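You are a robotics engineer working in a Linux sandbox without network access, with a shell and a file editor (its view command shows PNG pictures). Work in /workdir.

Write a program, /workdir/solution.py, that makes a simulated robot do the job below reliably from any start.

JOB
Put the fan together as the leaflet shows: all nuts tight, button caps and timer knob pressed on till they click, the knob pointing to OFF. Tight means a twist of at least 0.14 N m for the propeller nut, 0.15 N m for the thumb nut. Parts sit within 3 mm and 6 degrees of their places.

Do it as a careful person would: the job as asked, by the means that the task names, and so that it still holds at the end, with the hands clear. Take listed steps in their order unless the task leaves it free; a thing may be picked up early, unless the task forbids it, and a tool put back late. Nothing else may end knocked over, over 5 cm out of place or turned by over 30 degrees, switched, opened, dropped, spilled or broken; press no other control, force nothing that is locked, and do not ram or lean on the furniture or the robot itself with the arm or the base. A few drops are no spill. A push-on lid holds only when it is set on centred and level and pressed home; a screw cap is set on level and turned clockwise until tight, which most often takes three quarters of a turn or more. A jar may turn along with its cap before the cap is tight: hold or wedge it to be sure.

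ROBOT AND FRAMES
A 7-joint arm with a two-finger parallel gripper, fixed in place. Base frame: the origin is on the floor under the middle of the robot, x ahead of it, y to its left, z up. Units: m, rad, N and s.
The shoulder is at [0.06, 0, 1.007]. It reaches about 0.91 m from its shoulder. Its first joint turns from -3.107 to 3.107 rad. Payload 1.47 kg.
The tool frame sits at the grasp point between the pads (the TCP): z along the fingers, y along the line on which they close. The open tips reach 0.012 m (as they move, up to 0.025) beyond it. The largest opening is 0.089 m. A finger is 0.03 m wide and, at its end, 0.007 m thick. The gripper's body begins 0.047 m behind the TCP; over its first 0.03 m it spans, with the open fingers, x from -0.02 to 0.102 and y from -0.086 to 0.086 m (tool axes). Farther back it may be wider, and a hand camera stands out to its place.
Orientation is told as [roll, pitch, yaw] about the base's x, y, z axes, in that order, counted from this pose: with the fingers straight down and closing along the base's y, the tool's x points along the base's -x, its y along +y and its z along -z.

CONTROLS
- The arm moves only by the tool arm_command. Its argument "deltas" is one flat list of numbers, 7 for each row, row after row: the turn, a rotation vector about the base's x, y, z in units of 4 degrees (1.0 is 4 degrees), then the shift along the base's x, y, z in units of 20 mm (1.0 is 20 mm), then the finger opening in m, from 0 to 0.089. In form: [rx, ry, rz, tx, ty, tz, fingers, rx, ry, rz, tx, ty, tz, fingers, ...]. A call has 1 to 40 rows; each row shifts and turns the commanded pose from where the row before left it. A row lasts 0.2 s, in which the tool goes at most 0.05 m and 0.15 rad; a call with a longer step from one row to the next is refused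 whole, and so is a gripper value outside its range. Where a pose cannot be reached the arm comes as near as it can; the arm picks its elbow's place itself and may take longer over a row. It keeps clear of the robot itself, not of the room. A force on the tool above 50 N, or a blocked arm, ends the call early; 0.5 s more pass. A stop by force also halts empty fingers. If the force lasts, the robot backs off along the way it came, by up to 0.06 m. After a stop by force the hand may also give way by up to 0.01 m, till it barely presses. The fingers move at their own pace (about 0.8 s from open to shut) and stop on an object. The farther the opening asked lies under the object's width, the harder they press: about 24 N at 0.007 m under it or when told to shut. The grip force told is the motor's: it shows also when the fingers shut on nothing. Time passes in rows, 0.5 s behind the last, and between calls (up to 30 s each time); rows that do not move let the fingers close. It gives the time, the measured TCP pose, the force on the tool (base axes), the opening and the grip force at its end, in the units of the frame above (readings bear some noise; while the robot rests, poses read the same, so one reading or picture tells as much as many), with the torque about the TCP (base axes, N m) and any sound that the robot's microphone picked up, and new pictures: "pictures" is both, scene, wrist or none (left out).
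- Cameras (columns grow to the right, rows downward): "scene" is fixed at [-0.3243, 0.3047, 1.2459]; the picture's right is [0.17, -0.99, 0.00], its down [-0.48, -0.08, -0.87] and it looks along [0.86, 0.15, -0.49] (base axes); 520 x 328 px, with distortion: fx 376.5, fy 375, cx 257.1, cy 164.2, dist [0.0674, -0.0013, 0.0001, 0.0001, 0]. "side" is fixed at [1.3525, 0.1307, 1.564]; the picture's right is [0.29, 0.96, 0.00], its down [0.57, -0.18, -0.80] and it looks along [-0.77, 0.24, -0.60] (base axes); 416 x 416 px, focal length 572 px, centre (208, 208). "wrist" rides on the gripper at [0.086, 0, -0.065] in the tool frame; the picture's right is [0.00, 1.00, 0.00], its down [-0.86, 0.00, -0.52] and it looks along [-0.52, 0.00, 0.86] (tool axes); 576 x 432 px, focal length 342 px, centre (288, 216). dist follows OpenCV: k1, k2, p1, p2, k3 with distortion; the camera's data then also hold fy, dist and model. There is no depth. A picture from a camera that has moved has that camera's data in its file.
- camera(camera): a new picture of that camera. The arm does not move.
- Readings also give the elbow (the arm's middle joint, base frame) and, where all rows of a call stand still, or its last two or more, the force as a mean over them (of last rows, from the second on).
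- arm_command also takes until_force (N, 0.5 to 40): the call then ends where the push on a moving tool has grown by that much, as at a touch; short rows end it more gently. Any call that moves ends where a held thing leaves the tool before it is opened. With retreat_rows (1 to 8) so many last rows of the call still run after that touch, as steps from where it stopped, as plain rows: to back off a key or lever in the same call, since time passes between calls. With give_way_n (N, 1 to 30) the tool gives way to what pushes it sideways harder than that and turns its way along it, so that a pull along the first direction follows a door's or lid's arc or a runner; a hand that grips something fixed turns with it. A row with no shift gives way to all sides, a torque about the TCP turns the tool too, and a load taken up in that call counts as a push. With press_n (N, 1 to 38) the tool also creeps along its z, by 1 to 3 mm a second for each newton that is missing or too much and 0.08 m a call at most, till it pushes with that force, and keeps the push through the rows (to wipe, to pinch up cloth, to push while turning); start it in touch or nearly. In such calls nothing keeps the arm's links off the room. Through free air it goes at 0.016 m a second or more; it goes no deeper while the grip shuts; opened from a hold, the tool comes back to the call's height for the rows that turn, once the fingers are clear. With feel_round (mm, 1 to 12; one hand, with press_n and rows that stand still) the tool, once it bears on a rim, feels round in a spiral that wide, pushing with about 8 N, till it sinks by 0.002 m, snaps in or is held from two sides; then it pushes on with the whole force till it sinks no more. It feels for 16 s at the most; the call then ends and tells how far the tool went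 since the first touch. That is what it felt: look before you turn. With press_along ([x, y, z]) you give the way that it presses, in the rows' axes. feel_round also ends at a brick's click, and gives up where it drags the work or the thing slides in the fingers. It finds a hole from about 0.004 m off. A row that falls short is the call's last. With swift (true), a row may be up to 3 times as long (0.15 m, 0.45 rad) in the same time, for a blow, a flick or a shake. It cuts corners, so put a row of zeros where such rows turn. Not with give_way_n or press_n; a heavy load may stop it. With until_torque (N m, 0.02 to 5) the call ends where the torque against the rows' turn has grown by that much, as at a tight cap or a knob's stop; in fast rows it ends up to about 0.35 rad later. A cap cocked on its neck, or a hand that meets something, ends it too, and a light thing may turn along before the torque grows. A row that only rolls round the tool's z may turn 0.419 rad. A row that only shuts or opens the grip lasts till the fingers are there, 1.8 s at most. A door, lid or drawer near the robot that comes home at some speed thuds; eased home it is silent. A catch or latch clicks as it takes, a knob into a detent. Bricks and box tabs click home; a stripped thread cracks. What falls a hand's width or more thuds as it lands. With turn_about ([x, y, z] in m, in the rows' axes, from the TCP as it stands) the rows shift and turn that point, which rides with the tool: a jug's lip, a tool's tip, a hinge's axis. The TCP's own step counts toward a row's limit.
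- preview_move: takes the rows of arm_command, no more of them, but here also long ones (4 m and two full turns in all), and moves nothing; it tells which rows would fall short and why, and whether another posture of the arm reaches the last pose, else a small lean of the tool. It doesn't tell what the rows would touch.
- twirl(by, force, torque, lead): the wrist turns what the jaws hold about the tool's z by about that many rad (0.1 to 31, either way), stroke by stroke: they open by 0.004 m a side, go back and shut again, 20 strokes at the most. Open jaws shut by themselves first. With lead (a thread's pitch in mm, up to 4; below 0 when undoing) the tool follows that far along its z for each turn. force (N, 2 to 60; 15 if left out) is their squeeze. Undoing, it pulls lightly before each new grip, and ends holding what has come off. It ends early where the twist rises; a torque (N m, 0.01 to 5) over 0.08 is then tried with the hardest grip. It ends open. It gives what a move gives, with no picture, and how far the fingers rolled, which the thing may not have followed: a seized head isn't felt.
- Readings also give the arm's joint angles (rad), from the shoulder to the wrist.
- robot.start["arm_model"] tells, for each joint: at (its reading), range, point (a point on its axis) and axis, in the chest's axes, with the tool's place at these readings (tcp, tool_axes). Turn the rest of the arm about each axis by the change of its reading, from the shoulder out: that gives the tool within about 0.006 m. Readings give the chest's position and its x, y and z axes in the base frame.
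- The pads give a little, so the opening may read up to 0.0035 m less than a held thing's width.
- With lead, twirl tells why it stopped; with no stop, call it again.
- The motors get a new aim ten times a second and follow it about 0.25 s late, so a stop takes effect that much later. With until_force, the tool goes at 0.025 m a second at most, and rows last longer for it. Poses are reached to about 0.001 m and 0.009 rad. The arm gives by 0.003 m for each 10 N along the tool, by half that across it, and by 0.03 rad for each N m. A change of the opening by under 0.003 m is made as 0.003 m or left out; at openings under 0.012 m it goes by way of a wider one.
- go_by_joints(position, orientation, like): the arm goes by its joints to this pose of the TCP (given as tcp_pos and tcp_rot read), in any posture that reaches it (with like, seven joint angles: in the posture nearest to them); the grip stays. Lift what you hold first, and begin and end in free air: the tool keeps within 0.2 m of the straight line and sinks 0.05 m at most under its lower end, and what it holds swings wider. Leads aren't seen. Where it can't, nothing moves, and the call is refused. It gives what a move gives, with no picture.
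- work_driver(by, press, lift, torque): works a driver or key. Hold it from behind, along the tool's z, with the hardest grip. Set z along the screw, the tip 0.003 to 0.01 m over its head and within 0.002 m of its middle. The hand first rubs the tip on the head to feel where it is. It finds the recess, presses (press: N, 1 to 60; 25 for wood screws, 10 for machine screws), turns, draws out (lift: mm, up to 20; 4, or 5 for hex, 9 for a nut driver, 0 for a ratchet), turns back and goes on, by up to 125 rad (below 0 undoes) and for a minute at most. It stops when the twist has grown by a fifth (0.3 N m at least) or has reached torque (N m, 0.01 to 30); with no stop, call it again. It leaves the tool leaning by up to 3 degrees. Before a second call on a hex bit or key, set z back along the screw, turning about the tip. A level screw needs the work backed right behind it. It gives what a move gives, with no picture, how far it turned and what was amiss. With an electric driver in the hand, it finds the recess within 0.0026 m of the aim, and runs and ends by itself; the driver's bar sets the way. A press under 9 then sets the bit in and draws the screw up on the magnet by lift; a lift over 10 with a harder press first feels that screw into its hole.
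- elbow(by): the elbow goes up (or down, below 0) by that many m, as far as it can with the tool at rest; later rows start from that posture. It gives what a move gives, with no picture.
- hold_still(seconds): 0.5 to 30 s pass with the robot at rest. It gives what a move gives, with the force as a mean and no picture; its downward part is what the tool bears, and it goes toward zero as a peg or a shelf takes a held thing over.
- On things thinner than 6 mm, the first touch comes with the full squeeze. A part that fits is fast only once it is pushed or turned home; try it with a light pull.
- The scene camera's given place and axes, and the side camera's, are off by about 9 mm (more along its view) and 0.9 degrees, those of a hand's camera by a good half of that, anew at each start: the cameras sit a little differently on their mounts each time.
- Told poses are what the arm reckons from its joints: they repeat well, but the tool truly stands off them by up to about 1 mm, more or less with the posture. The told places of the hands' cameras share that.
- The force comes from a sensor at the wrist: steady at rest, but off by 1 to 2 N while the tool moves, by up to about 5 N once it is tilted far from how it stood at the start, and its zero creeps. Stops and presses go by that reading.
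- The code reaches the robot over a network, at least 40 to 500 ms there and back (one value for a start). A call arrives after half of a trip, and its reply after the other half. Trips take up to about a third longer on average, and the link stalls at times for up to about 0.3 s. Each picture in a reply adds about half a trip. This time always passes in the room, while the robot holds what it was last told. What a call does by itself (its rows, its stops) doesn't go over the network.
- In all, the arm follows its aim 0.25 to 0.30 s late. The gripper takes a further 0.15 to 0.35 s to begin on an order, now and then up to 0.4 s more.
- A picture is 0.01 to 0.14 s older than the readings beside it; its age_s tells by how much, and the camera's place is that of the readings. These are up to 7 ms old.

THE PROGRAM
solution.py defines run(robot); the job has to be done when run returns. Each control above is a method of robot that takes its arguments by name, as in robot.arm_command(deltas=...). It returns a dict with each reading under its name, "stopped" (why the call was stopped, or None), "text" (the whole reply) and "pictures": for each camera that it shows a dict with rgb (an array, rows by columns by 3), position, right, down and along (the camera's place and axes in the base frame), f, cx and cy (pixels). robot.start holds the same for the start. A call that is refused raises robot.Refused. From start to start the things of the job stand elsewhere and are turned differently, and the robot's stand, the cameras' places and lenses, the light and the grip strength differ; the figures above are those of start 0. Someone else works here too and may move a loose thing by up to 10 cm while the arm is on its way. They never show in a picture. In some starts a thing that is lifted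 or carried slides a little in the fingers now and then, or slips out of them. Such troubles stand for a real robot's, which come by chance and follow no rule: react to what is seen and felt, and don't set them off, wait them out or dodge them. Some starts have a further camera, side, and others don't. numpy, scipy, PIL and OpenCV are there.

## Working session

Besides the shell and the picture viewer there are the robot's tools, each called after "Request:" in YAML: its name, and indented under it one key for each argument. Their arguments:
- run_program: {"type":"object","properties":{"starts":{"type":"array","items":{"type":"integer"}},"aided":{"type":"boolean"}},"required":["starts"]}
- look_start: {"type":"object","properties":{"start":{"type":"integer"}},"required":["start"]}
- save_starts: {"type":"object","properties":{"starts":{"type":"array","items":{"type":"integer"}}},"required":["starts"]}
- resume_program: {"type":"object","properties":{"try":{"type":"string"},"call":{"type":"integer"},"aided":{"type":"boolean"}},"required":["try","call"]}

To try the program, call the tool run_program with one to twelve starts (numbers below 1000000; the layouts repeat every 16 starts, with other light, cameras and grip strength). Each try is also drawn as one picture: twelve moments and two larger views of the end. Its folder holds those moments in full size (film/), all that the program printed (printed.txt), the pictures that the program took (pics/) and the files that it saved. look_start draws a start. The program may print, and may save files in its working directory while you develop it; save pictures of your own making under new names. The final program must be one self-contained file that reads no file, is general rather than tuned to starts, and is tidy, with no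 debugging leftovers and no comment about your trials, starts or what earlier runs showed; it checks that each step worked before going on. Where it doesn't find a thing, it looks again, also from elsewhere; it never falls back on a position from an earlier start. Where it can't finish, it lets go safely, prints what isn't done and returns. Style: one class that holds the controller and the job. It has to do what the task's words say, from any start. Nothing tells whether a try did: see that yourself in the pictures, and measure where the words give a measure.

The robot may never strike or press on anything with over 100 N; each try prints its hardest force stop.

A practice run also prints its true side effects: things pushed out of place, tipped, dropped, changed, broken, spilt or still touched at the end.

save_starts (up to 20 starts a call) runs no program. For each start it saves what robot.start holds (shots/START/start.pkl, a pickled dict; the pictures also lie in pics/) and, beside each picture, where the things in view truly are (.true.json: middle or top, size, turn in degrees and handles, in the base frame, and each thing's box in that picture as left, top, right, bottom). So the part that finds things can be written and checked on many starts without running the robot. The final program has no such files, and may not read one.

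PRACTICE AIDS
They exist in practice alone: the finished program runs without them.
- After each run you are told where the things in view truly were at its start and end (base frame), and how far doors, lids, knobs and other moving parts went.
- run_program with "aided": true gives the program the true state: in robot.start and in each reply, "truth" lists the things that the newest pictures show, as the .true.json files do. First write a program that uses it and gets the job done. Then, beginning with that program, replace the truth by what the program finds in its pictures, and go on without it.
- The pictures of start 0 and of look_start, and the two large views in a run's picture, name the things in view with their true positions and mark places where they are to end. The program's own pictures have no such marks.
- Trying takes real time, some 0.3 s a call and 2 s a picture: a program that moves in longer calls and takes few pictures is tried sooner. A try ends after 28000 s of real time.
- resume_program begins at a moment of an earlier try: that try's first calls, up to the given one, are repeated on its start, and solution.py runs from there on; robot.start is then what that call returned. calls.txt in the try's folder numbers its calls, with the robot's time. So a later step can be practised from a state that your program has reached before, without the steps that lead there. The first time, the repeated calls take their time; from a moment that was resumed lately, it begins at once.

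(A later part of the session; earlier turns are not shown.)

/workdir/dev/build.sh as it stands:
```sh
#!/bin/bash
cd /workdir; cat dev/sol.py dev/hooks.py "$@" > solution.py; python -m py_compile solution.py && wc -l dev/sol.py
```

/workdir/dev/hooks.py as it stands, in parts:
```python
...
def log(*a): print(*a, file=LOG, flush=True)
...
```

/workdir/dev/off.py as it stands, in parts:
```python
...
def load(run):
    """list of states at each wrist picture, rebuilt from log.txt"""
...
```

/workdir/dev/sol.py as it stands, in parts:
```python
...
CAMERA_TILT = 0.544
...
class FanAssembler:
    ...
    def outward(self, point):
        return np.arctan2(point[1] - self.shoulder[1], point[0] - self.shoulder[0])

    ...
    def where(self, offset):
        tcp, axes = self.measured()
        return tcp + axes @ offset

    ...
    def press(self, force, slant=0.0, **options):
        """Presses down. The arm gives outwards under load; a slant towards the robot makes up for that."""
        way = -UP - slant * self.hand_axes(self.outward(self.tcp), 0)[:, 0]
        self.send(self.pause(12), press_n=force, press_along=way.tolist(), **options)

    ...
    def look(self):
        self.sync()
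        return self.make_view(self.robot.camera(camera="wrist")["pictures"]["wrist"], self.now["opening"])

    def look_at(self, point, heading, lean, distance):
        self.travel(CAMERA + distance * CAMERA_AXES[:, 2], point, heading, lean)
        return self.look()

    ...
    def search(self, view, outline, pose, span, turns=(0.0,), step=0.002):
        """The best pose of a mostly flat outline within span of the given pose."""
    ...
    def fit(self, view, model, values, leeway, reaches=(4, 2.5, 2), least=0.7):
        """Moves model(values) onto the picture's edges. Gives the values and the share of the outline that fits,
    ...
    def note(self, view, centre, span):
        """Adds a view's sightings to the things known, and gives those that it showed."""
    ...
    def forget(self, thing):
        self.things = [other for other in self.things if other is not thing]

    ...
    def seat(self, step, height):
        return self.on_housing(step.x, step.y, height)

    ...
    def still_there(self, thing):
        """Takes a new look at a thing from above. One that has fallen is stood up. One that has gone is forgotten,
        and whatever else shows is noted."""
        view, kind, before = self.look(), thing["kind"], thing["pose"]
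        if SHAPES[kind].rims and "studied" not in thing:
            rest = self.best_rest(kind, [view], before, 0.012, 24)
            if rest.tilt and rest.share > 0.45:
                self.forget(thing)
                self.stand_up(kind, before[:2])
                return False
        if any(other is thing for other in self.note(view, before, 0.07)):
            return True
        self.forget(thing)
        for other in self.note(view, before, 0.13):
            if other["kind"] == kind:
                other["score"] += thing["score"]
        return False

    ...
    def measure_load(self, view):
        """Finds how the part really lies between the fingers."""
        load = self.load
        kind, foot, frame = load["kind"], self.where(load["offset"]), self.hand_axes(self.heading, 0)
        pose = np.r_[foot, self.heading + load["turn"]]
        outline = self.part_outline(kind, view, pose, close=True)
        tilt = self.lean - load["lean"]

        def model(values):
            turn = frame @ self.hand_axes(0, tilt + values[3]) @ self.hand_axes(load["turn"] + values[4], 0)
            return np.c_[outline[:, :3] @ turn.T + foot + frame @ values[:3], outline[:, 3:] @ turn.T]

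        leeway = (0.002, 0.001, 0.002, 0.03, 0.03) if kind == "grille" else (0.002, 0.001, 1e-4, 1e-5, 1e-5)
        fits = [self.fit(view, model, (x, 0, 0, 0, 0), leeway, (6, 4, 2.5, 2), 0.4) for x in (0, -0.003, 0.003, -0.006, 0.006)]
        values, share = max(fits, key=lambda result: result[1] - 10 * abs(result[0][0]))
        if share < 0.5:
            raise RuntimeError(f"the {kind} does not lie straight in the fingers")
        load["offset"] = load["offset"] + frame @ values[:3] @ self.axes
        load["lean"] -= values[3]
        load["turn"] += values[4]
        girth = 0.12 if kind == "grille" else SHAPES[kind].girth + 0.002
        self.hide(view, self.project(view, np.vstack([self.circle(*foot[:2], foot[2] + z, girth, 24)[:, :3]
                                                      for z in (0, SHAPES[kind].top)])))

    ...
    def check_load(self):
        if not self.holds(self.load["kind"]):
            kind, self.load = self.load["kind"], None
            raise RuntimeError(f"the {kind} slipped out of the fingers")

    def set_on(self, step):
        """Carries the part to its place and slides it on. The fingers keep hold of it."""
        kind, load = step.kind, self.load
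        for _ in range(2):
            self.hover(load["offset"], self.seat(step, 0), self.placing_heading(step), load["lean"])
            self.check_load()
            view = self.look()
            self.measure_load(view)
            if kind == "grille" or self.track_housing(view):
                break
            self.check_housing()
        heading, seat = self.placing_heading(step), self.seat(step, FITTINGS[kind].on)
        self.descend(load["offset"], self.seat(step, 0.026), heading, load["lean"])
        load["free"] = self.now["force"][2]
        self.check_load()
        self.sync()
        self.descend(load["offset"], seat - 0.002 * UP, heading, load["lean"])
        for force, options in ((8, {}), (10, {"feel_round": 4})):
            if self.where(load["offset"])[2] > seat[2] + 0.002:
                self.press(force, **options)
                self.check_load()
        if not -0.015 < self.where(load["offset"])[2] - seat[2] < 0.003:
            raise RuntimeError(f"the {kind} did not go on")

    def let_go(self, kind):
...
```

```bash
cd /workdir && python - <<'E'
s=open('dev/sol.py').read()
def rep(a,b):
    global s
    assert s.count(a)==1,(a,s.count(a)); s=s.replace(a,b)
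rep('''        """Finds how the part really lies between the fingers."""''','''        """Finds how the part really lies between the fingers. It may have slid or tipped there."""''')
rep('''        leeway = (0.002, 0.001, 0.002, 0.03, 0.03) if kind == "grille" else (0.002, 0.001, 1e-4, 1e-5, 1e-5)
        fits = [self.fit(view, model, (x, 0, 0, 0, 0), leeway, (6, 4, 2.5, 2), 0.4) for x in (0, -0.003, 0.003, -0.006, 0.006)]
        values, share = max(fits, key=lambda result: result[1] - 10 * abs(result[0][0]))
        if share < 0.5:
''','''        leeway = (0.002, 0.001, 0.002, 0.035, 0.03 if kind == "grille" else 1e-5)
        fits = [self.fit(view, model, (x, 0, z, 0, 0), leeway, (6, 4, 2.5, 2), 0.4)
                for x in np.arange(-2, 3) * 0.003 for z in np.arange(-2, 2) * 0.003]
        values, share = max(fits, key=lambda result: result[1] - 25 * np.linalg.norm(result[0][:3]))
        if share < 0.42:
''')
rep('''        for force, options in ((8, {}), (10, {"feel_round": 4})):
            if self.where(load["offset"])[2] > seat[2] + 0.002:
                self.press(force, **options)
                self.check_load()
        if not -0.015 < self.where(load["offset"])[2] - seat[2] < 0.003:
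            raise RuntimeError(f"the {kind} did not go on")
''','''
        def gap():
            return self.where(load["offset"])[2] - seat[2]

        for force, options in ((8, {}), (10, {"feel_round": 4})):
            if gap() > 0.002:
                self.press(force, **options)
                self.check_load()
        if gap() > 0.003:
            self.measure_load(self.look())
        if not -0.015 < gap() < 0.003:
            raise RuntimeError(f"the {kind} did not go on")
''')
rep('''        """Takes a new look at a thing from above. One that has fallen is stood up. One that has gone is forgotten,
        and whatever else shows is noted."""''','''        """Takes a new look at a thing from above, and a second one out of the hand's shadow if it does not show.
        One that has fallen is stood up. One that has gone is forgotten, and whatever else shows is noted."""''')
rep('''        if any(other is thing for other in self.note(view, before, 0.07)):
            return True
        self.forget(thing)
''','''        if any(other is thing for other in self.note(view, before, 0.07)):
            return True
        view = self.look_at(before[:3], self.outward(before), CAMERA_TILT, 0.3)
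        if any(other is thing for other in self.note(view, before, 0.07)):
            return True
        self.forget(thing)
''')
open('dev/sol.py','w').write(s)
E
grep -h "leaflet" runs/035_start7[0-9]/printed.txt | head -2; python - <<'E'
import glob,re
for f in glob.glob('/workdir/runs/*_start*/log.txt'):
    n=int(re.search(r'start(\d+)',f)[1])
    if n%16==15: print(f,end=' ')
E
ls runs/050_start207/film; cat runs/050_start207/calls.txt | head -3
```

```text
/workdir/runs/039_start111/log.txt /workdir/runs/030_start47/log.txt /workdir/runs/029_start47/log.txt /workdir/runs/032_start63/log.txt /workdir/runs/050_start207/log.txt 00_0s.png
01_34s.png
02_66s.png
03_125s.png
04_182s.png
05_258s.png
06_364s.png
07_510s.png
08_666s.png
09_823s.png
10_971s.png
11_1132s.png
1 0.1 s camera
2 4.1 s arm_command
3 4.2 s camera
```

Request:
look_start:
  start: 207

```text
t: 0.0
tcp_pos: [0.382, 0.3728, 1.0791]
tcp_rot: [-0.002, 0.0, 0.0]
force: [0.0, 0.0, 0.0]
ft_torque: [0.0, 0.0, 0.0]
opening: 0.0887
finger_force: 0.1
joint angles: [0.853, 0.049, 0.007, 1.662, -0.002, 1.431, -2.283]
elbow: [0.1039, 0.051, 1.2971]
chest position: [0.0001, -0.0001, 1.007]
chest axes: [[1.0, -0.0002, 0.0], [0.0002, 1.0, 0.0], [0.0, 0.0, 1.0]]
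pictures: runs/051_start207/pics/000_scene.png, runs/051_start207/pics/000_wrist.png, runs/051_start207/pics/000_side.png
```

View /workdir/runs/051_start207/pics/000_scene.png

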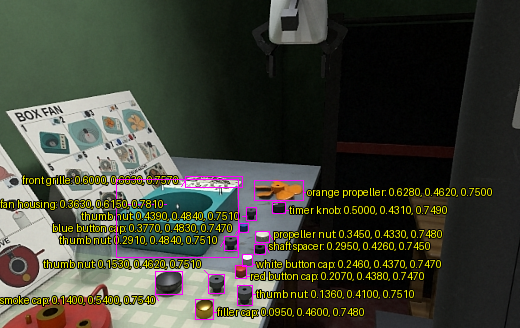

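Request:
save_starts:
  starts: [207]

```text
shots/207: start.pkl, pics/000_scene.true.json, pics/000_wrist.true.json, pics/000_side.true.json
```

```bash
cd /workdir && python - <<'E'
import cv2,numpy as np,glob
F=sorted(glob.glob('runs/050_start207/film/*.png')); a=cv2.imread(F[0]); b=cv2.imread(F[-1]); print(a.shape)
d=cv2.absdiff(a,b)*3
cv2.imwrite('tmp/a.png',np.hstack([a,b,d]))
E
```

```text
(400, 640, 3)
```

View /workdir/tmp/a.png

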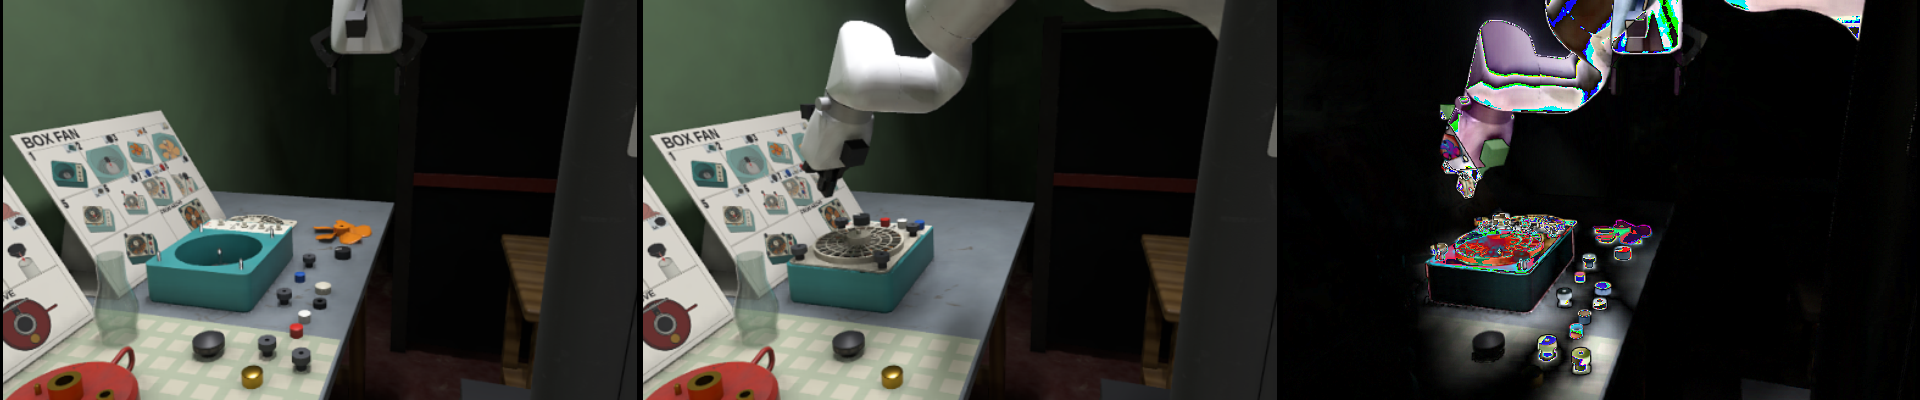

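```bash
cd /workdir && cp dev/sol.py dev/sol_052.py && dev/build.sh
```

```text
1233 dev/sol.py
```

Request:
run_program:
  starts: [209,210,212,213,214,215,216,217,218,219,220,221]

```text
start 209: the program ran to its end; ended at 1256 s after 470 calls; force stops 0; side effects: none; picture: runs/053_start209/film.png
truly, at the start (base frame, m): shaft spacer middle [0.262, 0.456, 0.745], turned -172.0 degrees; orange propeller middle [0.638, 0.484, 0.75], turned -105.0 degrees; front grille middle [0.554, 0.686, 0.757], turned 2.0 degrees; propeller nut middle [0.093, 0.481, 0.748], turned -150.0 degrees; thumb nut middle [0.509, 0.467, 0.751], turned -148.0 degrees; thumb nut middle [0.139, 0.65, 0.751], turned 141.0 degrees; thumb nut middle [0.355, 0.439, 0.751], turned 80.0 degrees; thumb nut middle [0.169, 0.508, 0.751], turned -109.0 degrees; red button cap middle [0.283, 0.537, 0.747], turned 9.0 degrees; white button cap middle [0.468, 0.556, 0.747], turned 17.0 degrees; blue button cap middle [0.15, 0.583, 0.747], turned 166.0 degrees; timer knob middle [0.397, 0.514, 0.749], turned -111.0 degrees; burner collar middle [-0.115, 0.51, 0.753], turned 0.0 degrees; cork seal middle [-0.025, 0.51, 0.744], turned 0.0 degrees; filler cap middle [0.045, 0.51, 0.748], turned 0.0 degrees; lamp tank middle [-0.056, 0.66, 0.773], turned 0.0 degrees
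truly, at the end (base frame, m): shaft spacer middle [0.262, 0.666, 0.773], turned 146.0 degrees; orange propeller middle [0.264, 0.666, 0.788], turned -74.0 degrees; front grille middle [0.262, 0.666, 0.823], turned 0.0 degrees; propeller nut middle [0.262, 0.666, 0.806], turned -141.0 degrees; thumb nut middle [0.333, 0.595, 0.821], turned -33.0 degrees; thumb nut middle [0.333, 0.737, 0.821], turned -160.0 degrees; thumb nut middle [0.191, 0.737, 0.821], turned 103.0 degrees; thumb nut middle [0.191, 0.595, 0.821], turned -9.0 degrees; red button cap middle [0.378, 0.668, 0.816], turned 7.0 degrees; white button cap middle [0.378, 0.633, 0.816], turned 34.0 degrees; blue button cap middle [0.378, 0.598, 0.816], turned 61.0 degrees; timer knob middle [0.378, 0.718, 0.818], turned -1.0 degrees; fan housing middle [0.289, 0.666, 0.781], turned 0.0 degrees; glass chimney middle [0.095, 0.73, 0.802], turned 0.0 degrees; leaflet middle [0.385, 0.894, 0.873], turned 0.0 degrees; smoke cap middle [0.09, 0.59, 0.754], turned 0.0 degrees
the thread of the propeller nut did not catch
the fingers do not get round the propeller nut
done 12 sim 1255.7 real 1665

start 210: the program ran to its end; ended at 998 s after 404 calls; force stops 0; side effects: none; picture: runs/053_start210/film.png
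truly, at the start (base frame, m): shaft spacer middle [0.06, 0.371, 0.745], turned 87.0 degrees; orange propeller middle [0.542, 0.419, 0.75], turned 80.0 degrees; front grille middle [0.5, 0.613, 0.757], turned 0.0 degrees; propeller nut middle [0.054, 0.422, 0.748], turned 26.0 degrees; thumb nut middle [0.152, 0.342, 0.751], turned -89.0 degrees; thumb nut middle [0.107, 0.505, 0.751], turned 101.0 degrees; thumb nut middle [0.126, 0.424, 0.751], turned 158.0 degrees; thumb nut middle [0.228, 0.364, 0.751], turned -6.0 degrees; red button cap middle [0.418, 0.424, 0.747], turned 156.0 degrees; white button cap middle [0.433, 0.49, 0.747], turned 14.0 degrees; blue button cap middle [0.259, 0.425, 0.747], turned 22.0 degrees; timer knob middle [0.398, 0.374, 0.749], turned 71.0 degrees; fan housing middle [0.263, 0.565, 0.781], turned 0.0 degrees
truly, at the end (base frame, m): shaft spacer middle [0.234, 0.565, 0.773], turned 69.0 degrees; orange propeller middle [0.231, 0.566, 0.788], turned 104.0 degrees; front grille middle [0.234, 0.566, 0.823], turned -1.0 degrees; propeller nut middle [0.234, 0.565, 0.806], turned 174.0 degrees; thumb nut middle [0.305, 0.636, 0.821], turned 21.0 degrees; thumb nut middle [0.162, 0.495, 0.821], turned -110.0 degrees; thumb nut middle [0.163, 0.637, 0.821], turned -110.0 degrees; thumb nut middle [0.304, 0.494, 0.821], turned 94.0 degrees; red button cap middle [0.35, 0.566, 0.816], turned -179.0 degrees; white button cap middle [0.349, 0.531, 0.816], turned 52.0 degrees; blue button cap middle [0.349, 0.496, 0.816], turned 17.0 degrees; timer knob middle [0.35, 0.616, 0.818], turned 1.0 degrees; fan housing middle [0.261, 0.565, 0.781], turned 0.0 degrees; leaflet middle [0.335, 0.794, 0.873], turned 0.0 degrees; glass chimney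 middle [0.045, 0.63, 0.802], turned 0.0 degrees; smoke cap middle [0.04, 0.49, 0.754], turned 0.0 degrees
stopped in row 6: the held thing left the tool; the commanded pose is now the measured one
done 12 sim 997.5 real 1285

start 212: the program ran to its end; ended at 1016 s after 416 calls; force stops 0; side effects: none; picture: runs/053_start212/film.png
truly, at the start (base frame, m): shaft spacer middle [0.275, 0.415, 0.745], turned -131.0 degrees; orange propeller middle [0.573, 0.472, 0.75], turned 93.0 degrees; front grille middle [0.5, 0.663, 0.757], turned 0.0 degrees; propeller nut middle [0.353, 0.472, 0.748], turned 16.0 degrees; thumb nut middle [0.103, 0.602, 0.751], turned -130.0 degrees; thumb nut middle [0.048, 0.431, 0.751], turned -150.0 degrees; thumb nut middle [0.264, 0.47, 0.751], turned -19.0 degrees; thumb nut middle [0.123, 0.417, 0.751], turned 62.0 degrees; red button cap middle [0.2, 0.421, 0.747], turned 169.0 degrees; white button cap middle [0.406, 0.391, 0.747], turned -161.0 degrees; blue button cap middle [0.158, 0.475, 0.747], turned 10.0 degrees; timer knob middle [0.448, 0.465, 0.749], turned 139.0 degrees; filler cap middle [-0.005, 0.46, 0.748], turned 0.0 degrees; smoke cap middle [0.04, 0.54, 0.754], turned 0.0 degrees; cork seal middle [-0.075, 0.46, 0.744], turned 0.0 degrees; burner collar middle [-0.165, 0.46, 0.753], turned 0.0 degrees
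truly, at the end (base frame, m): shaft spacer middle [0.215, 0.61, 0.773], turned -118.0 degrees; orange propeller middle [0.212, 0.609, 0.788], turned 126.0 degrees; front grille middle [0.215, 0.61, 0.823], turned 2.0 degrees; propeller nut middle [0.214, 0.61, 0.806], turned -176.0 degrees; thumb nut middle [0.146, 0.536, 0.821], turned -128.0 degrees; thumb nut middle [0.288, 0.541, 0.821], turned -81.0 degrees; thumb nut middle [0.283, 0.683, 0.821], turned 7.0 degrees; thumb nut middle [0.141, 0.678, 0.821], turned 148.0 degrees; red button cap middle [0.33, 0.616, 0.816], turned 177.0 degrees; white button cap middle [0.331, 0.581, 0.816], turned -133.0 degrees; blue button cap middle [0.333, 0.546, 0.816], turned 33.0 degrees; timer knob middle [0.329, 0.666, 0.818], turned 3.0 degrees; fan housing middle [0.242, 0.611, 0.781], turned 2.0 degrees; glass chimney middle [0.045, 0.68, 0.802], turned 0.0 degrees; leaflet middle [0.335, 0.844, 0.873], turned 0.0 degrees; smoke cap middle [0.04, 0.54, 0.754], turned 0.0 degrees
the thread of the propeller nut did not catch
done 12 sim 1016.1 real 1444

start 213: the program ran to its end; ended at 1098 s after 402 calls; force stops 0; side effects: none; picture: runs/053_start213/film.png
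truly, at the start (base frame, m): shaft spacer middle [0.456, 0.408, 0.745], turned -2.0 degrees; orange propeller middle [0.66, 0.403, 0.75], turned -80.0 degrees; front grille middle [0.615, 0.591, 0.757], turned 3.0 degrees; propeller nut middle [0.259, 0.371, 0.748], turned 14.0 degrees; thumb nut middle [0.151, 0.436, 0.751], turned 107.0 degrees; thumb nut middle [0.32, 0.36, 0.751], turned -86.0 degrees; thumb nut middle [0.52, 0.367, 0.751], turned -50.0 degrees; thumb nut middle [0.213, 0.372, 0.751], turned 172.0 degrees; red button cap middle [0.537, 0.423, 0.747], turned 114.0 degrees; white button cap middle [0.207, 0.51, 0.747], turned 84.0 degrees; blue button cap middle [0.279, 0.422, 0.747], turned 118.0 degrees; timer knob middle [0.363, 0.426, 0.749], turned 52.0 degrees; filler cap middle [0.095, 0.41, 0.748], turned 0.0 degrees; smoke cap middle [0.14, 0.49, 0.754], turned 0.0 degrees; fan housing middle [0.363, 0.565, 0.781], turned 0.0 degrees; cork seal middle [0.025, 0.41, 0.744], turned 0.0 degrees
truly, at the end (base frame, m): shaft spacer middle [0.334, 0.564, 0.773], turned 17.0 degrees; orange propeller middle [0.336, 0.565, 0.788], turned -49.0 degrees; front grille middle [0.334, 0.564, 0.823], turned 0.0 degrees; propeller nut middle [0.334, 0.564, 0.806], turned -149.0 degrees; thumb nut middle [0.405, 0.493, 0.821], turned 177.0 degrees; thumb nut middle [0.404, 0.635, 0.821], turned -54.0 degrees; thumb nut middle [0.263, 0.492, 0.821], turned 80.0 degrees; thumb nut middle [0.262, 0.634, 0.821], turned -72.0 degrees; red button cap middle [0.45, 0.566, 0.816], turned 149.0 degrees; white button cap middle [0.45, 0.531, 0.816], turned 2.0 degrees; blue button cap middle [0.45, 0.496, 0.816], turned 71.0 degrees; timer knob middle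 [0.45, 0.616, 0.818], turned 1.0 degrees; fan housing middle [0.361, 0.564, 0.781], turned 0.0 degrees; leaflet middle [0.435, 0.794, 0.873], turned 0.0 degrees; glass chimney middle [0.145, 0.63, 0.802], turned 0.0 degrees; smoke cap middle [0.14, 0.49, 0.754], turned 0.0 degrees
done 12 sim 1097.7 real 1509

start 214: the program ran to its end; ended at 1029 s after 382 calls; force stops 0; side effects: none; picture: runs/053_start214/film.png
truly, at the start (base frame, m): shaft spacer middle [0.137, 0.401, 0.745], turned 101.0 degrees; orange propeller middle [0.572, 0.403, 0.75], turned 165.0 degrees; front grille middle [0.5, 0.613, 0.757], turned 0.0 degrees; propeller nut middle [0.274, 0.368, 0.748], turned 6.0 degrees; thumb nut middle [0.298, 0.424, 0.751], turned 11.0 degrees; thumb nut middle [0.172, 0.444, 0.751], turned -7.0 degrees; thumb nut middle [0.448, 0.492, 0.751], turned -12.0 degrees; thumb nut middle [0.242, 0.416, 0.751], turned 114.0 degrees; red button cap middle [0.321, 0.349, 0.747], turned 169.0 degrees; white button cap middle [0.11, 0.545, 0.747], turned 156.0 degrees; blue button cap middle [0.086, 0.49, 0.747], turned -91.0 degrees; timer knob middle [0.383, 0.346, 0.749], turned 111.0 degrees
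truly, at the end (base frame, m): shaft spacer middle [0.236, 0.566, 0.773], turned 95.0 degrees; orange propeller middle [0.235, 0.564, 0.788], turned -161.0 degrees; front grille middle [0.235, 0.567, 0.823], turned -1.0 degrees; propeller nut middle [0.235, 0.566, 0.806], turned -180.0 degrees; thumb nut middle [0.307, 0.636, 0.821], turned 128.0 degrees; thumb nut middle [0.305, 0.494, 0.821], turned 95.0 degrees; thumb nut middle [0.165, 0.638, 0.821], turned 117.0 degrees; thumb nut middle [0.163, 0.496, 0.821], turned -130.0 degrees; red button cap middle [0.351, 0.567, 0.816], turned -170.0 degrees; white button cap middle [0.351, 0.532, 0.816], turned 58.0 degrees; blue button cap middle [0.35, 0.497, 0.816], turned -65.0 degrees; timer knob middle [0.352, 0.617, 0.818], turned -1.0 degrees; fan housing middle [0.263, 0.566, 0.781], turned -1.0 degrees; leaflet middle [0.335, 0.794, 0.873], turned 0.0 degrees; glass chimney middle [0.045, 0.63, 0.802], turned 0.0 degrees; smoke cap middle [0.04, 0.49, 0.754], turned 0.0 degrees
done 12 sim 1028.8 real 1318

start 215: the program ran to its end; ended at 1054 s after 405 calls; force stops 0; side effects: none; picture: runs/053_start215/film.png
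truly, at the start (base frame, m): shaft spacer middle [0.192, 0.488, 0.745], turned 169.0 degrees; orange propeller middle [0.63, 0.429, 0.75], turned 1.0 degrees; front grille middle [0.595, 0.606, 0.757], turned -3.0 degrees; propeller nut middle [0.474, 0.362, 0.748], turned 142.0 degrees; thumb nut middle [0.227, 0.353, 0.751], turned 170.0 degrees; thumb nut middle [0.267, 0.415, 0.751], turned 71.0 degrees; thumb nut middle [0.378, 0.375, 0.751], turned 13.0 degrees; thumb nut middle [0.327, 0.344, 0.751], turned -41.0 degrees; red button cap middle [0.394, 0.425, 0.747], turned 150.0 degrees; white button cap middle [0.624, 0.335, 0.747], turned 107.0 degrees; blue button cap middle [0.182, 0.388, 0.747], turned -56.0 degrees; timer knob middle [0.513, 0.431, 0.749], turned 115.0 degrees; filler cap middle [0.095, 0.41, 0.748], turned 0.0 degrees; smoke cap middle [0.14, 0.49, 0.754], turned 0.0 degrees; cork seal middle [0.025, 0.41, 0.744], turned 0.0 degrees; glass chimney middle [0.145, 0.63, 0.802], turned 0.0 degrees
truly, at the end (base frame, m): shaft spacer middle [0.334, 0.564, 0.773], turned -161.0 degrees; orange propeller middle [0.333, 0.566, 0.788], turned 30.0 degrees; front grille middle [0.333, 0.564, 0.823], turned 0.0 degrees; propeller nut middle [0.334, 0.564, 0.806], turned -27.0 degrees; thumb nut middle [0.262, 0.634, 0.821], turned -76.0 degrees; thumb nut middle [0.405, 0.493, 0.821], turned 164.0 degrees; thumb nut middle [0.263, 0.492, 0.821], turned 136.0 degrees; thumb nut middle [0.404, 0.635, 0.821], turned -14.0 degrees; red button cap middle [0.45, 0.567, 0.816], turned 112.0 degrees; white button cap middle [0.45, 0.532, 0.816], turned 152.0 degrees; blue button cap middle [0.45, 0.497, 0.816], turned -112.0 degrees; timer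 knob middle [0.449, 0.617, 0.818], turned 1.0 degrees; fan housing middle [0.361, 0.564, 0.781], turned 0.0 degrees; leaflet middle [0.435, 0.794, 0.873], turned 0.0 degrees; glass chimney middle [0.145, 0.63, 0.802], turned 0.0 degrees; smoke cap middle [0.14, 0.49, 0.754], turned 0.0 degrees
done 12 sim 1053.3 real 1410

start 216: the program ran to its end; ended at 1232 s after 430 calls; force stops 0; side effects: none; picture: runs/053_start216/film.png
truly, at the start (base frame, m): shaft spacer middle [0.429, 0.429, 0.745], turned -5.0 degrees; orange propeller middle [0.65, 0.478, 0.75], turned -74.0 degrees; front grille middle [0.6, 0.663, 0.757], turned 0.0 degrees; propeller nut middle [0.525, 0.457, 0.748], turned -4.0 degrees; thumb nut middle [0.314, 0.409, 0.751], turned -10.0 degrees; thumb nut middle [0.198, 0.561, 0.751], turned 35.0 degrees; thumb nut middle [0.357, 0.436, 0.751], turned 178.0 degrees; thumb nut middle [0.286, 0.458, 0.751], turned -85.0 degrees; red button cap middle [0.235, 0.453, 0.747], turned 84.0 degrees; white button cap middle [0.48, 0.468, 0.747], turned -71.0 degrees; blue button cap middle [0.354, 0.486, 0.747], turned 35.0 degrees; timer knob middle [0.408, 0.485, 0.749], turned 84.0 degrees
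truly, at the end (base frame, m): shaft spacer middle [0.335, 0.614, 0.773], turned 11.0 degrees; orange propeller middle [0.337, 0.615, 0.788], turned -47.0 degrees; front grille middle [0.336, 0.615, 0.823], turned 0.0 degrees; propeller nut middle [0.335, 0.614, 0.806], turned -154.0 degrees; thumb nut middle [0.264, 0.685, 0.821], turned 24.0 degrees; thumb nut middle [0.406, 0.685, 0.821], turned 72.0 degrees; thumb nut middle [0.406, 0.543, 0.821], turned -80.0 degrees; thumb nut middle [0.264, 0.543, 0.821], turned 28.0 degrees; red button cap middle [0.451, 0.616, 0.816], turned 84.0 degrees; white button cap middle [0.451, 0.581, 0.816], turned -46.0 degrees; blue button cap middle [0.451, 0.546, 0.816], turned 2.0 degrees; timer knob middle [0.451, 0.666, 0.818], turned 1.0 degrees; fan housing middle [0.363, 0.614, 0.781], turned 0.0 degrees; leaflet middle [0.435, 0.844, 0.873], turned 0.0 degrees; glass chimney middle [0.145, 0.68, 0.802], turned 0.0 degrees; smoke cap middle [0.14, 0.54, 0.754], turned 0.0 degrees
done 12 sim 1231.8 real 1646

start 217: the program ran to its end; ended at 963 s after 403 calls; force stops 0; side effects: none; picture: runs/053_start217/film.png
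truly, at the start (base frame, m): shaft spacer middle [0.218, 0.362, 0.745], turned -21.0 degrees; orange propeller middle [0.501, 0.382, 0.75], turned 0.0 degrees; front grille middle [0.523, 0.557, 0.757], turned 3.0 degrees; propeller nut middle [0.357, 0.316, 0.748], turned -84.0 degrees; thumb nut middle [0.032, 0.494, 0.751], turned -72.0 degrees; thumb nut middle [0.255, 0.317, 0.751], turned -15.0 degrees; thumb nut middle [0.098, 0.391, 0.751], turned -65.0 degrees; thumb nut middle [0.316, 0.363, 0.751], turned 173.0 degrees; red button cap middle [0.063, 0.324, 0.747], turned 130.0 degrees; white button cap middle [0.613, 0.421, 0.747], turned 59.0 degrees; blue button cap middle [0.403, 0.373, 0.747], turned 70.0 degrees; timer knob middle [0.123, 0.303, 0.749], turned -69.0 degrees
truly, at the end (base frame, m): shaft spacer middle [0.235, 0.515, 0.773], turned -16.0 degrees; orange propeller middle [0.234, 0.517, 0.788], turned 35.0 degrees; front grille middle [0.236, 0.515, 0.823], turned 0.0 degrees; propeller nut middle [0.235, 0.515, 0.806], turned 107.0 degrees; thumb nut middle [0.164, 0.586, 0.821], turned -29.0 degrees; thumb nut middle [0.164, 0.444, 0.821], turned 114.0 degrees; thumb nut middle [0.306, 0.444, 0.821], turned -2.0 degrees; thumb nut middle [0.306, 0.586, 0.821], turned -82.0 degrees; red button cap middle [0.351, 0.516, 0.816], turned 119.0 degrees; white button cap middle [0.351, 0.481, 0.816], turned 84.0 degrees; blue button cap middle [0.351, 0.446, 0.816], turned 22.0 degrees; timer knob middle [0.351, 0.566, 0.818], turned -1.0 degrees; fan housing middle [0.263, 0.515, 0.781], turned 0.0 degrees; leaflet middle [0.335, 0.744, 0.873], turned 0.0 degrees; glass chimney middle [0.045, 0.58, 0.802], turned 0.0 degrees; smoke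 cap middle [0.04, 0.44, 0.754], turned 0.0 degrees
done 12 sim 962.5 real 1341

start 218: the program ran to its end; ended at 1081 s after 429 calls; force stops 0; side effects: none; picture: runs/053_start218/film.png
truly, at the start (base frame, m): shaft spacer middle [0.161, 0.452, 0.745], turned 89.0 degrees; orange propeller middle [0.637, 0.418, 0.75], turned 80.0 degrees; front grille middle [0.559, 0.605, 0.757], turned -1.0 degrees; propeller nut middle [0.427, 0.39, 0.748], turned -7.0 degrees; thumb nut middle [0.228, 0.421, 0.751], turned -170.0 degrees; thumb nut middle [0.207, 0.37, 0.751], turned 73.0 degrees; thumb nut middle [0.108, 0.551, 0.751], turned -146.0 degrees; thumb nut middle [0.091, 0.419, 0.751], turned -54.0 degrees; red button cap middle [0.275, 0.439, 0.747], turned -145.0 degrees; white button cap middle [0.358, 0.431, 0.747], turned -77.0 degrees; blue button cap middle [0.303, 0.335, 0.747], turned -99.0 degrees; timer knob middle [0.504, 0.475, 0.749], turned -70.0 degrees; filler cap middle [0.045, 0.41, 0.748], turned 0.0 degrees; cork seal middle [-0.025, 0.41, 0.744], turned 0.0 degrees; smoke cap middle [0.09, 0.49, 0.754], turned 0.0 degrees; burner collar middle [-0.115, 0.41, 0.753], turned 0.0 degrees
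truly, at the end (base frame, m): shaft spacer middle [0.285, 0.567, 0.773], turned 10.0 degrees; orange propeller middle [0.283, 0.567, 0.788], turned 112.0 degrees; front grille middle [0.284, 0.569, 0.823], turned -1.0 degrees; propeller nut middle [0.285, 0.568, 0.806], turned 174.0 degrees; thumb nut middle [0.215, 0.64, 0.821], turned -60.0 degrees; thumb nut middle [0.355, 0.496, 0.821], turned 170.0 degrees; thumb nut middle [0.357, 0.638, 0.821], turned -80.0 degrees; thumb nut middle [0.213, 0.498, 0.821], turned 62.0 degrees; red button cap middle [0.401, 0.568, 0.816], turned -173.0 degrees; white button cap middle [0.4, 0.533, 0.816], turned 67.0 degrees; blue button cap middle [0.4, 0.498, 0.816], turned -109.0 degrees; timer knob middle [0.402, 0.618, 0.818], turned -2.0 degrees; fan housing middle [0.312, 0.567, 0.781], turned -1.0 degrees; leaflet middle [0.366, 0.795, 0.873], turned 0.0 degrees; glass chimney middle [0.095, 0.63, 0.802], turned 0.0 degrees; smoke cap middle [0.09, 0.49, 0.754], turned 0.0 degrees
done 12 sim 1080.9 real 1512

start 219: the program ran to its end; ended at 1154 s after 403 calls; force stops 0; side effects: none; picture: runs/053_start219/film.png
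truly, at the start (base frame, m): shaft spacer middle [0.193, 0.37, 0.745], turned -50.0 degrees; orange propeller middle [0.672, 0.401, 0.75], turned -86.0 degrees; front grille middle [0.63, 0.611, 0.757], turned 0.0 degrees; propeller nut middle [0.491, 0.386, 0.748], turned 84.0 degrees; thumb nut middle [0.428, 0.423, 0.751], turned 105.0 degrees; thumb nut middle [0.369, 0.401, 0.751], turned -115.0 degrees; thumb nut middle [0.139, 0.332, 0.751], turned 176.0 degrees; thumb nut middle [0.137, 0.558, 0.751], turned 63.0 degrees; red button cap middle [0.531, 0.491, 0.747], turned 150.0 degrees; white button cap middle [0.496, 0.446, 0.747], turned -107.0 degrees; blue button cap middle [0.207, 0.433, 0.747], turned -43.0 degrees; timer knob middle [0.273, 0.438, 0.749], turned -95.0 degrees; fan housing middle [0.363, 0.565, 0.781], turned 0.0 degrees
truly, at the end (base frame, m): shaft spacer middle [0.334, 0.568, 0.773], turned -56.0 degrees; orange propeller middle [0.337, 0.568, 0.788], turned -55.0 degrees; front grille middle [0.334, 0.569, 0.823], turned -1.0 degrees; propeller nut middle [0.334, 0.568, 0.806], turned -86.0 degrees; thumb nut middle [0.262, 0.498, 0.821], turned -142.0 degrees; thumb nut middle [0.264, 0.64, 0.821], turned 13.0 degrees; thumb nut middle [0.404, 0.496, 0.821], turned -108.0 degrees; thumb nut middle [0.406, 0.638, 0.821], turned 80.0 degrees; red button cap middle [0.45, 0.568, 0.816], turned -172.0 degrees; white button cap middle [0.449, 0.533, 0.816], turned -116.0 degrees; blue button cap middle [0.449, 0.499, 0.816], turned -79.0 degrees; timer knob middle [0.45, 0.618, 0.818], turned 0.0 degrees; fan housing middle [0.361, 0.568, 0.781], turned -1.0 degrees; leaflet middle [0.435, 0.794, 0.873], turned 0.0 degrees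; glass chimney middle [0.145, 0.63, 0.802], turned 0.0 degrees; smoke cap middle [0.14, 0.49, 0.754], turned 0.0 degrees
done 12 sim 1153.7 real 1564

start 220: the program ran to its end; ended at 1251 s after 418 calls; force stops 0; side effects: none; picture: runs/053_start220/film.png
truly, at the start (base frame, m): shaft spacer middle [0.106, 0.475, 0.745], turned 165.0 degrees; orange propeller middle [0.57, 0.441, 0.75], turned -88.0 degrees; front grille middle [0.57, 0.619, 0.757], turned -1.0 degrees; propeller nut middle [0.415, 0.47, 0.748], turned -157.0 degrees; thumb nut middle [0.275, 0.427, 0.751], turned 163.0 degrees; thumb nut middle [0.179, 0.469, 0.751], turned 22.0 degrees; thumb nut middle [0.158, 0.39, 0.751], turned -96.0 degrees; thumb nut middle [0.232, 0.477, 0.751], turned 121.0 degrees; red button cap middle [0.292, 0.488, 0.747], turned -107.0 degrees; white button cap middle [0.2, 0.427, 0.747], turned 179.0 degrees; blue button cap middle [0.082, 0.591, 0.747], turned -59.0 degrees; timer knob middle [0.384, 0.418, 0.749], turned 95.0 degrees; burner collar middle [-0.115, 0.46, 0.753], turned 0.0 degrees; cork seal middle [-0.025, 0.46, 0.744], turned 0.0 degrees; chimney holder middle [-0.205, 0.465, 0.747], turned 0.0 degrees; filler cap middle [0.045, 0.46, 0.748], turned 0.0 degrees
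truly, at the end (base frame, m): shaft spacer middle [0.287, 0.616, 0.773], turned 148.0 degrees; orange propeller middle [0.288, 0.617, 0.788], turned -60.0 degrees; front grille middle [0.286, 0.617, 0.823], turned -1.0 degrees; propeller nut middle [0.286, 0.616, 0.806], turned 21.0 degrees; thumb nut middle [0.217, 0.689, 0.821], turned -139.0 degrees; thumb nut middle [0.214, 0.547, 0.821], turned 109.0 degrees; thumb nut middle [0.359, 0.686, 0.821], turned -91.0 degrees; thumb nut middle [0.356, 0.544, 0.821], turned -147.0 degrees; red button cap middle [0.402, 0.616, 0.816], turned -110.0 degrees; white button cap middle [0.402, 0.581, 0.816], turned -171.0 degrees; blue button cap middle [0.401, 0.546, 0.816], turned -170.0 degrees; timer knob middle [0.403, 0.666, 0.818], turned 0.0 degrees; fan housing middle [0.314, 0.616, 0.781], turned -1.0 degrees; leaflet middle [0.385, 0.844, 0.873], turned 0.0 degrees; glass chimney middle [0.095, 0.68, 0.802], turned 0.0 degrees; smoke cap middle [0.09, 0.54, 0.754], turned 0.0 degrees
done 12 sim 1249.9 real 1709

start 221: the program ran to its end; ended at 1007 s after 397 calls; force stops 0; side effects: none; picture: runs/053_start221/film.png
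truly, at the start (base frame, m): shaft spacer middle [0.299, 0.493, 0.745], turned -118.0 degrees; orange propeller middle [0.535, 0.48, 0.75], turned -91.0 degrees; front grille middle [0.45, 0.663, 0.757], turned 0.0 degrees; propeller nut middle [0.04, 0.603, 0.748], turned 158.0 degrees; thumb nut middle [0.334, 0.443, 0.751], turned -177.0 degrees; thumb nut middle [0.224, 0.444, 0.751], turned 145.0 degrees; thumb nut middle [0.005, 0.433, 0.751], turned -38.0 degrees; thumb nut middle [0.153, 0.423, 0.751], turned -88.0 degrees; red button cap middle [0.075, 0.452, 0.747], turned -99.0 degrees; white button cap middle [0.067, 0.405, 0.747], turned -73.0 degrees; blue button cap middle [0.173, 0.482, 0.747], turned 81.0 degrees; timer knob middle [0.37, 0.392, 0.749], turned 89.0 degrees; filler cap middle [-0.055, 0.46, 0.748], turned 0.0 degrees; smoke cap middle [-0.01, 0.54, 0.754], turned 0.0 degrees; cork seal middle [-0.125, 0.46, 0.744], turned 0.0 degrees; glass chimney middle [-0.005, 0.68, 0.802], turned 0.0 degrees
truly, at the end (base frame, m): shaft spacer middle [0.185, 0.613, 0.773], turned -125.0 degrees; orange propeller middle [0.187, 0.614, 0.788], turned -58.0 degrees; front grille middle [0.185, 0.613, 0.823], turned 0.0 degrees; thumb nut middle [0.255, 0.684, 0.821], turned -132.0 degrees; thumb nut middle [0.114, 0.541, 0.821], turned -103.0 degrees; thumb nut middle [0.113, 0.683, 0.821], turned 44.0 degrees; thumb nut middle [0.256, 0.542, 0.821], turned 6.0 degrees; red button cap middle [0.301, 0.616, 0.816], turned -114.0 degrees; white button cap middle [0.301, 0.581, 0.816], turned -83.0 degrees; blue button cap middle [0.301, 0.546, 0.816], turned 19.0 degrees; timer knob middle [0.301, 0.666, 0.818], turned 1.0 degrees; fan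 housing middle [0.212, 0.613, 0.781], turned 0.0 degrees; leaflet middle [0.285, 0.844, 0.873], turned 0.0 degrees; glass chimney middle [-0.005, 0.68, 0.802], turned 0.0 degrees; smoke cap middle [-0.01, 0.54, 0.754], turned 0.0 degrees; filler cap middle [-0.055, 0.46, 0.748], turned 0.0 degrees
done 12 sim 1007.2 real 1301
```

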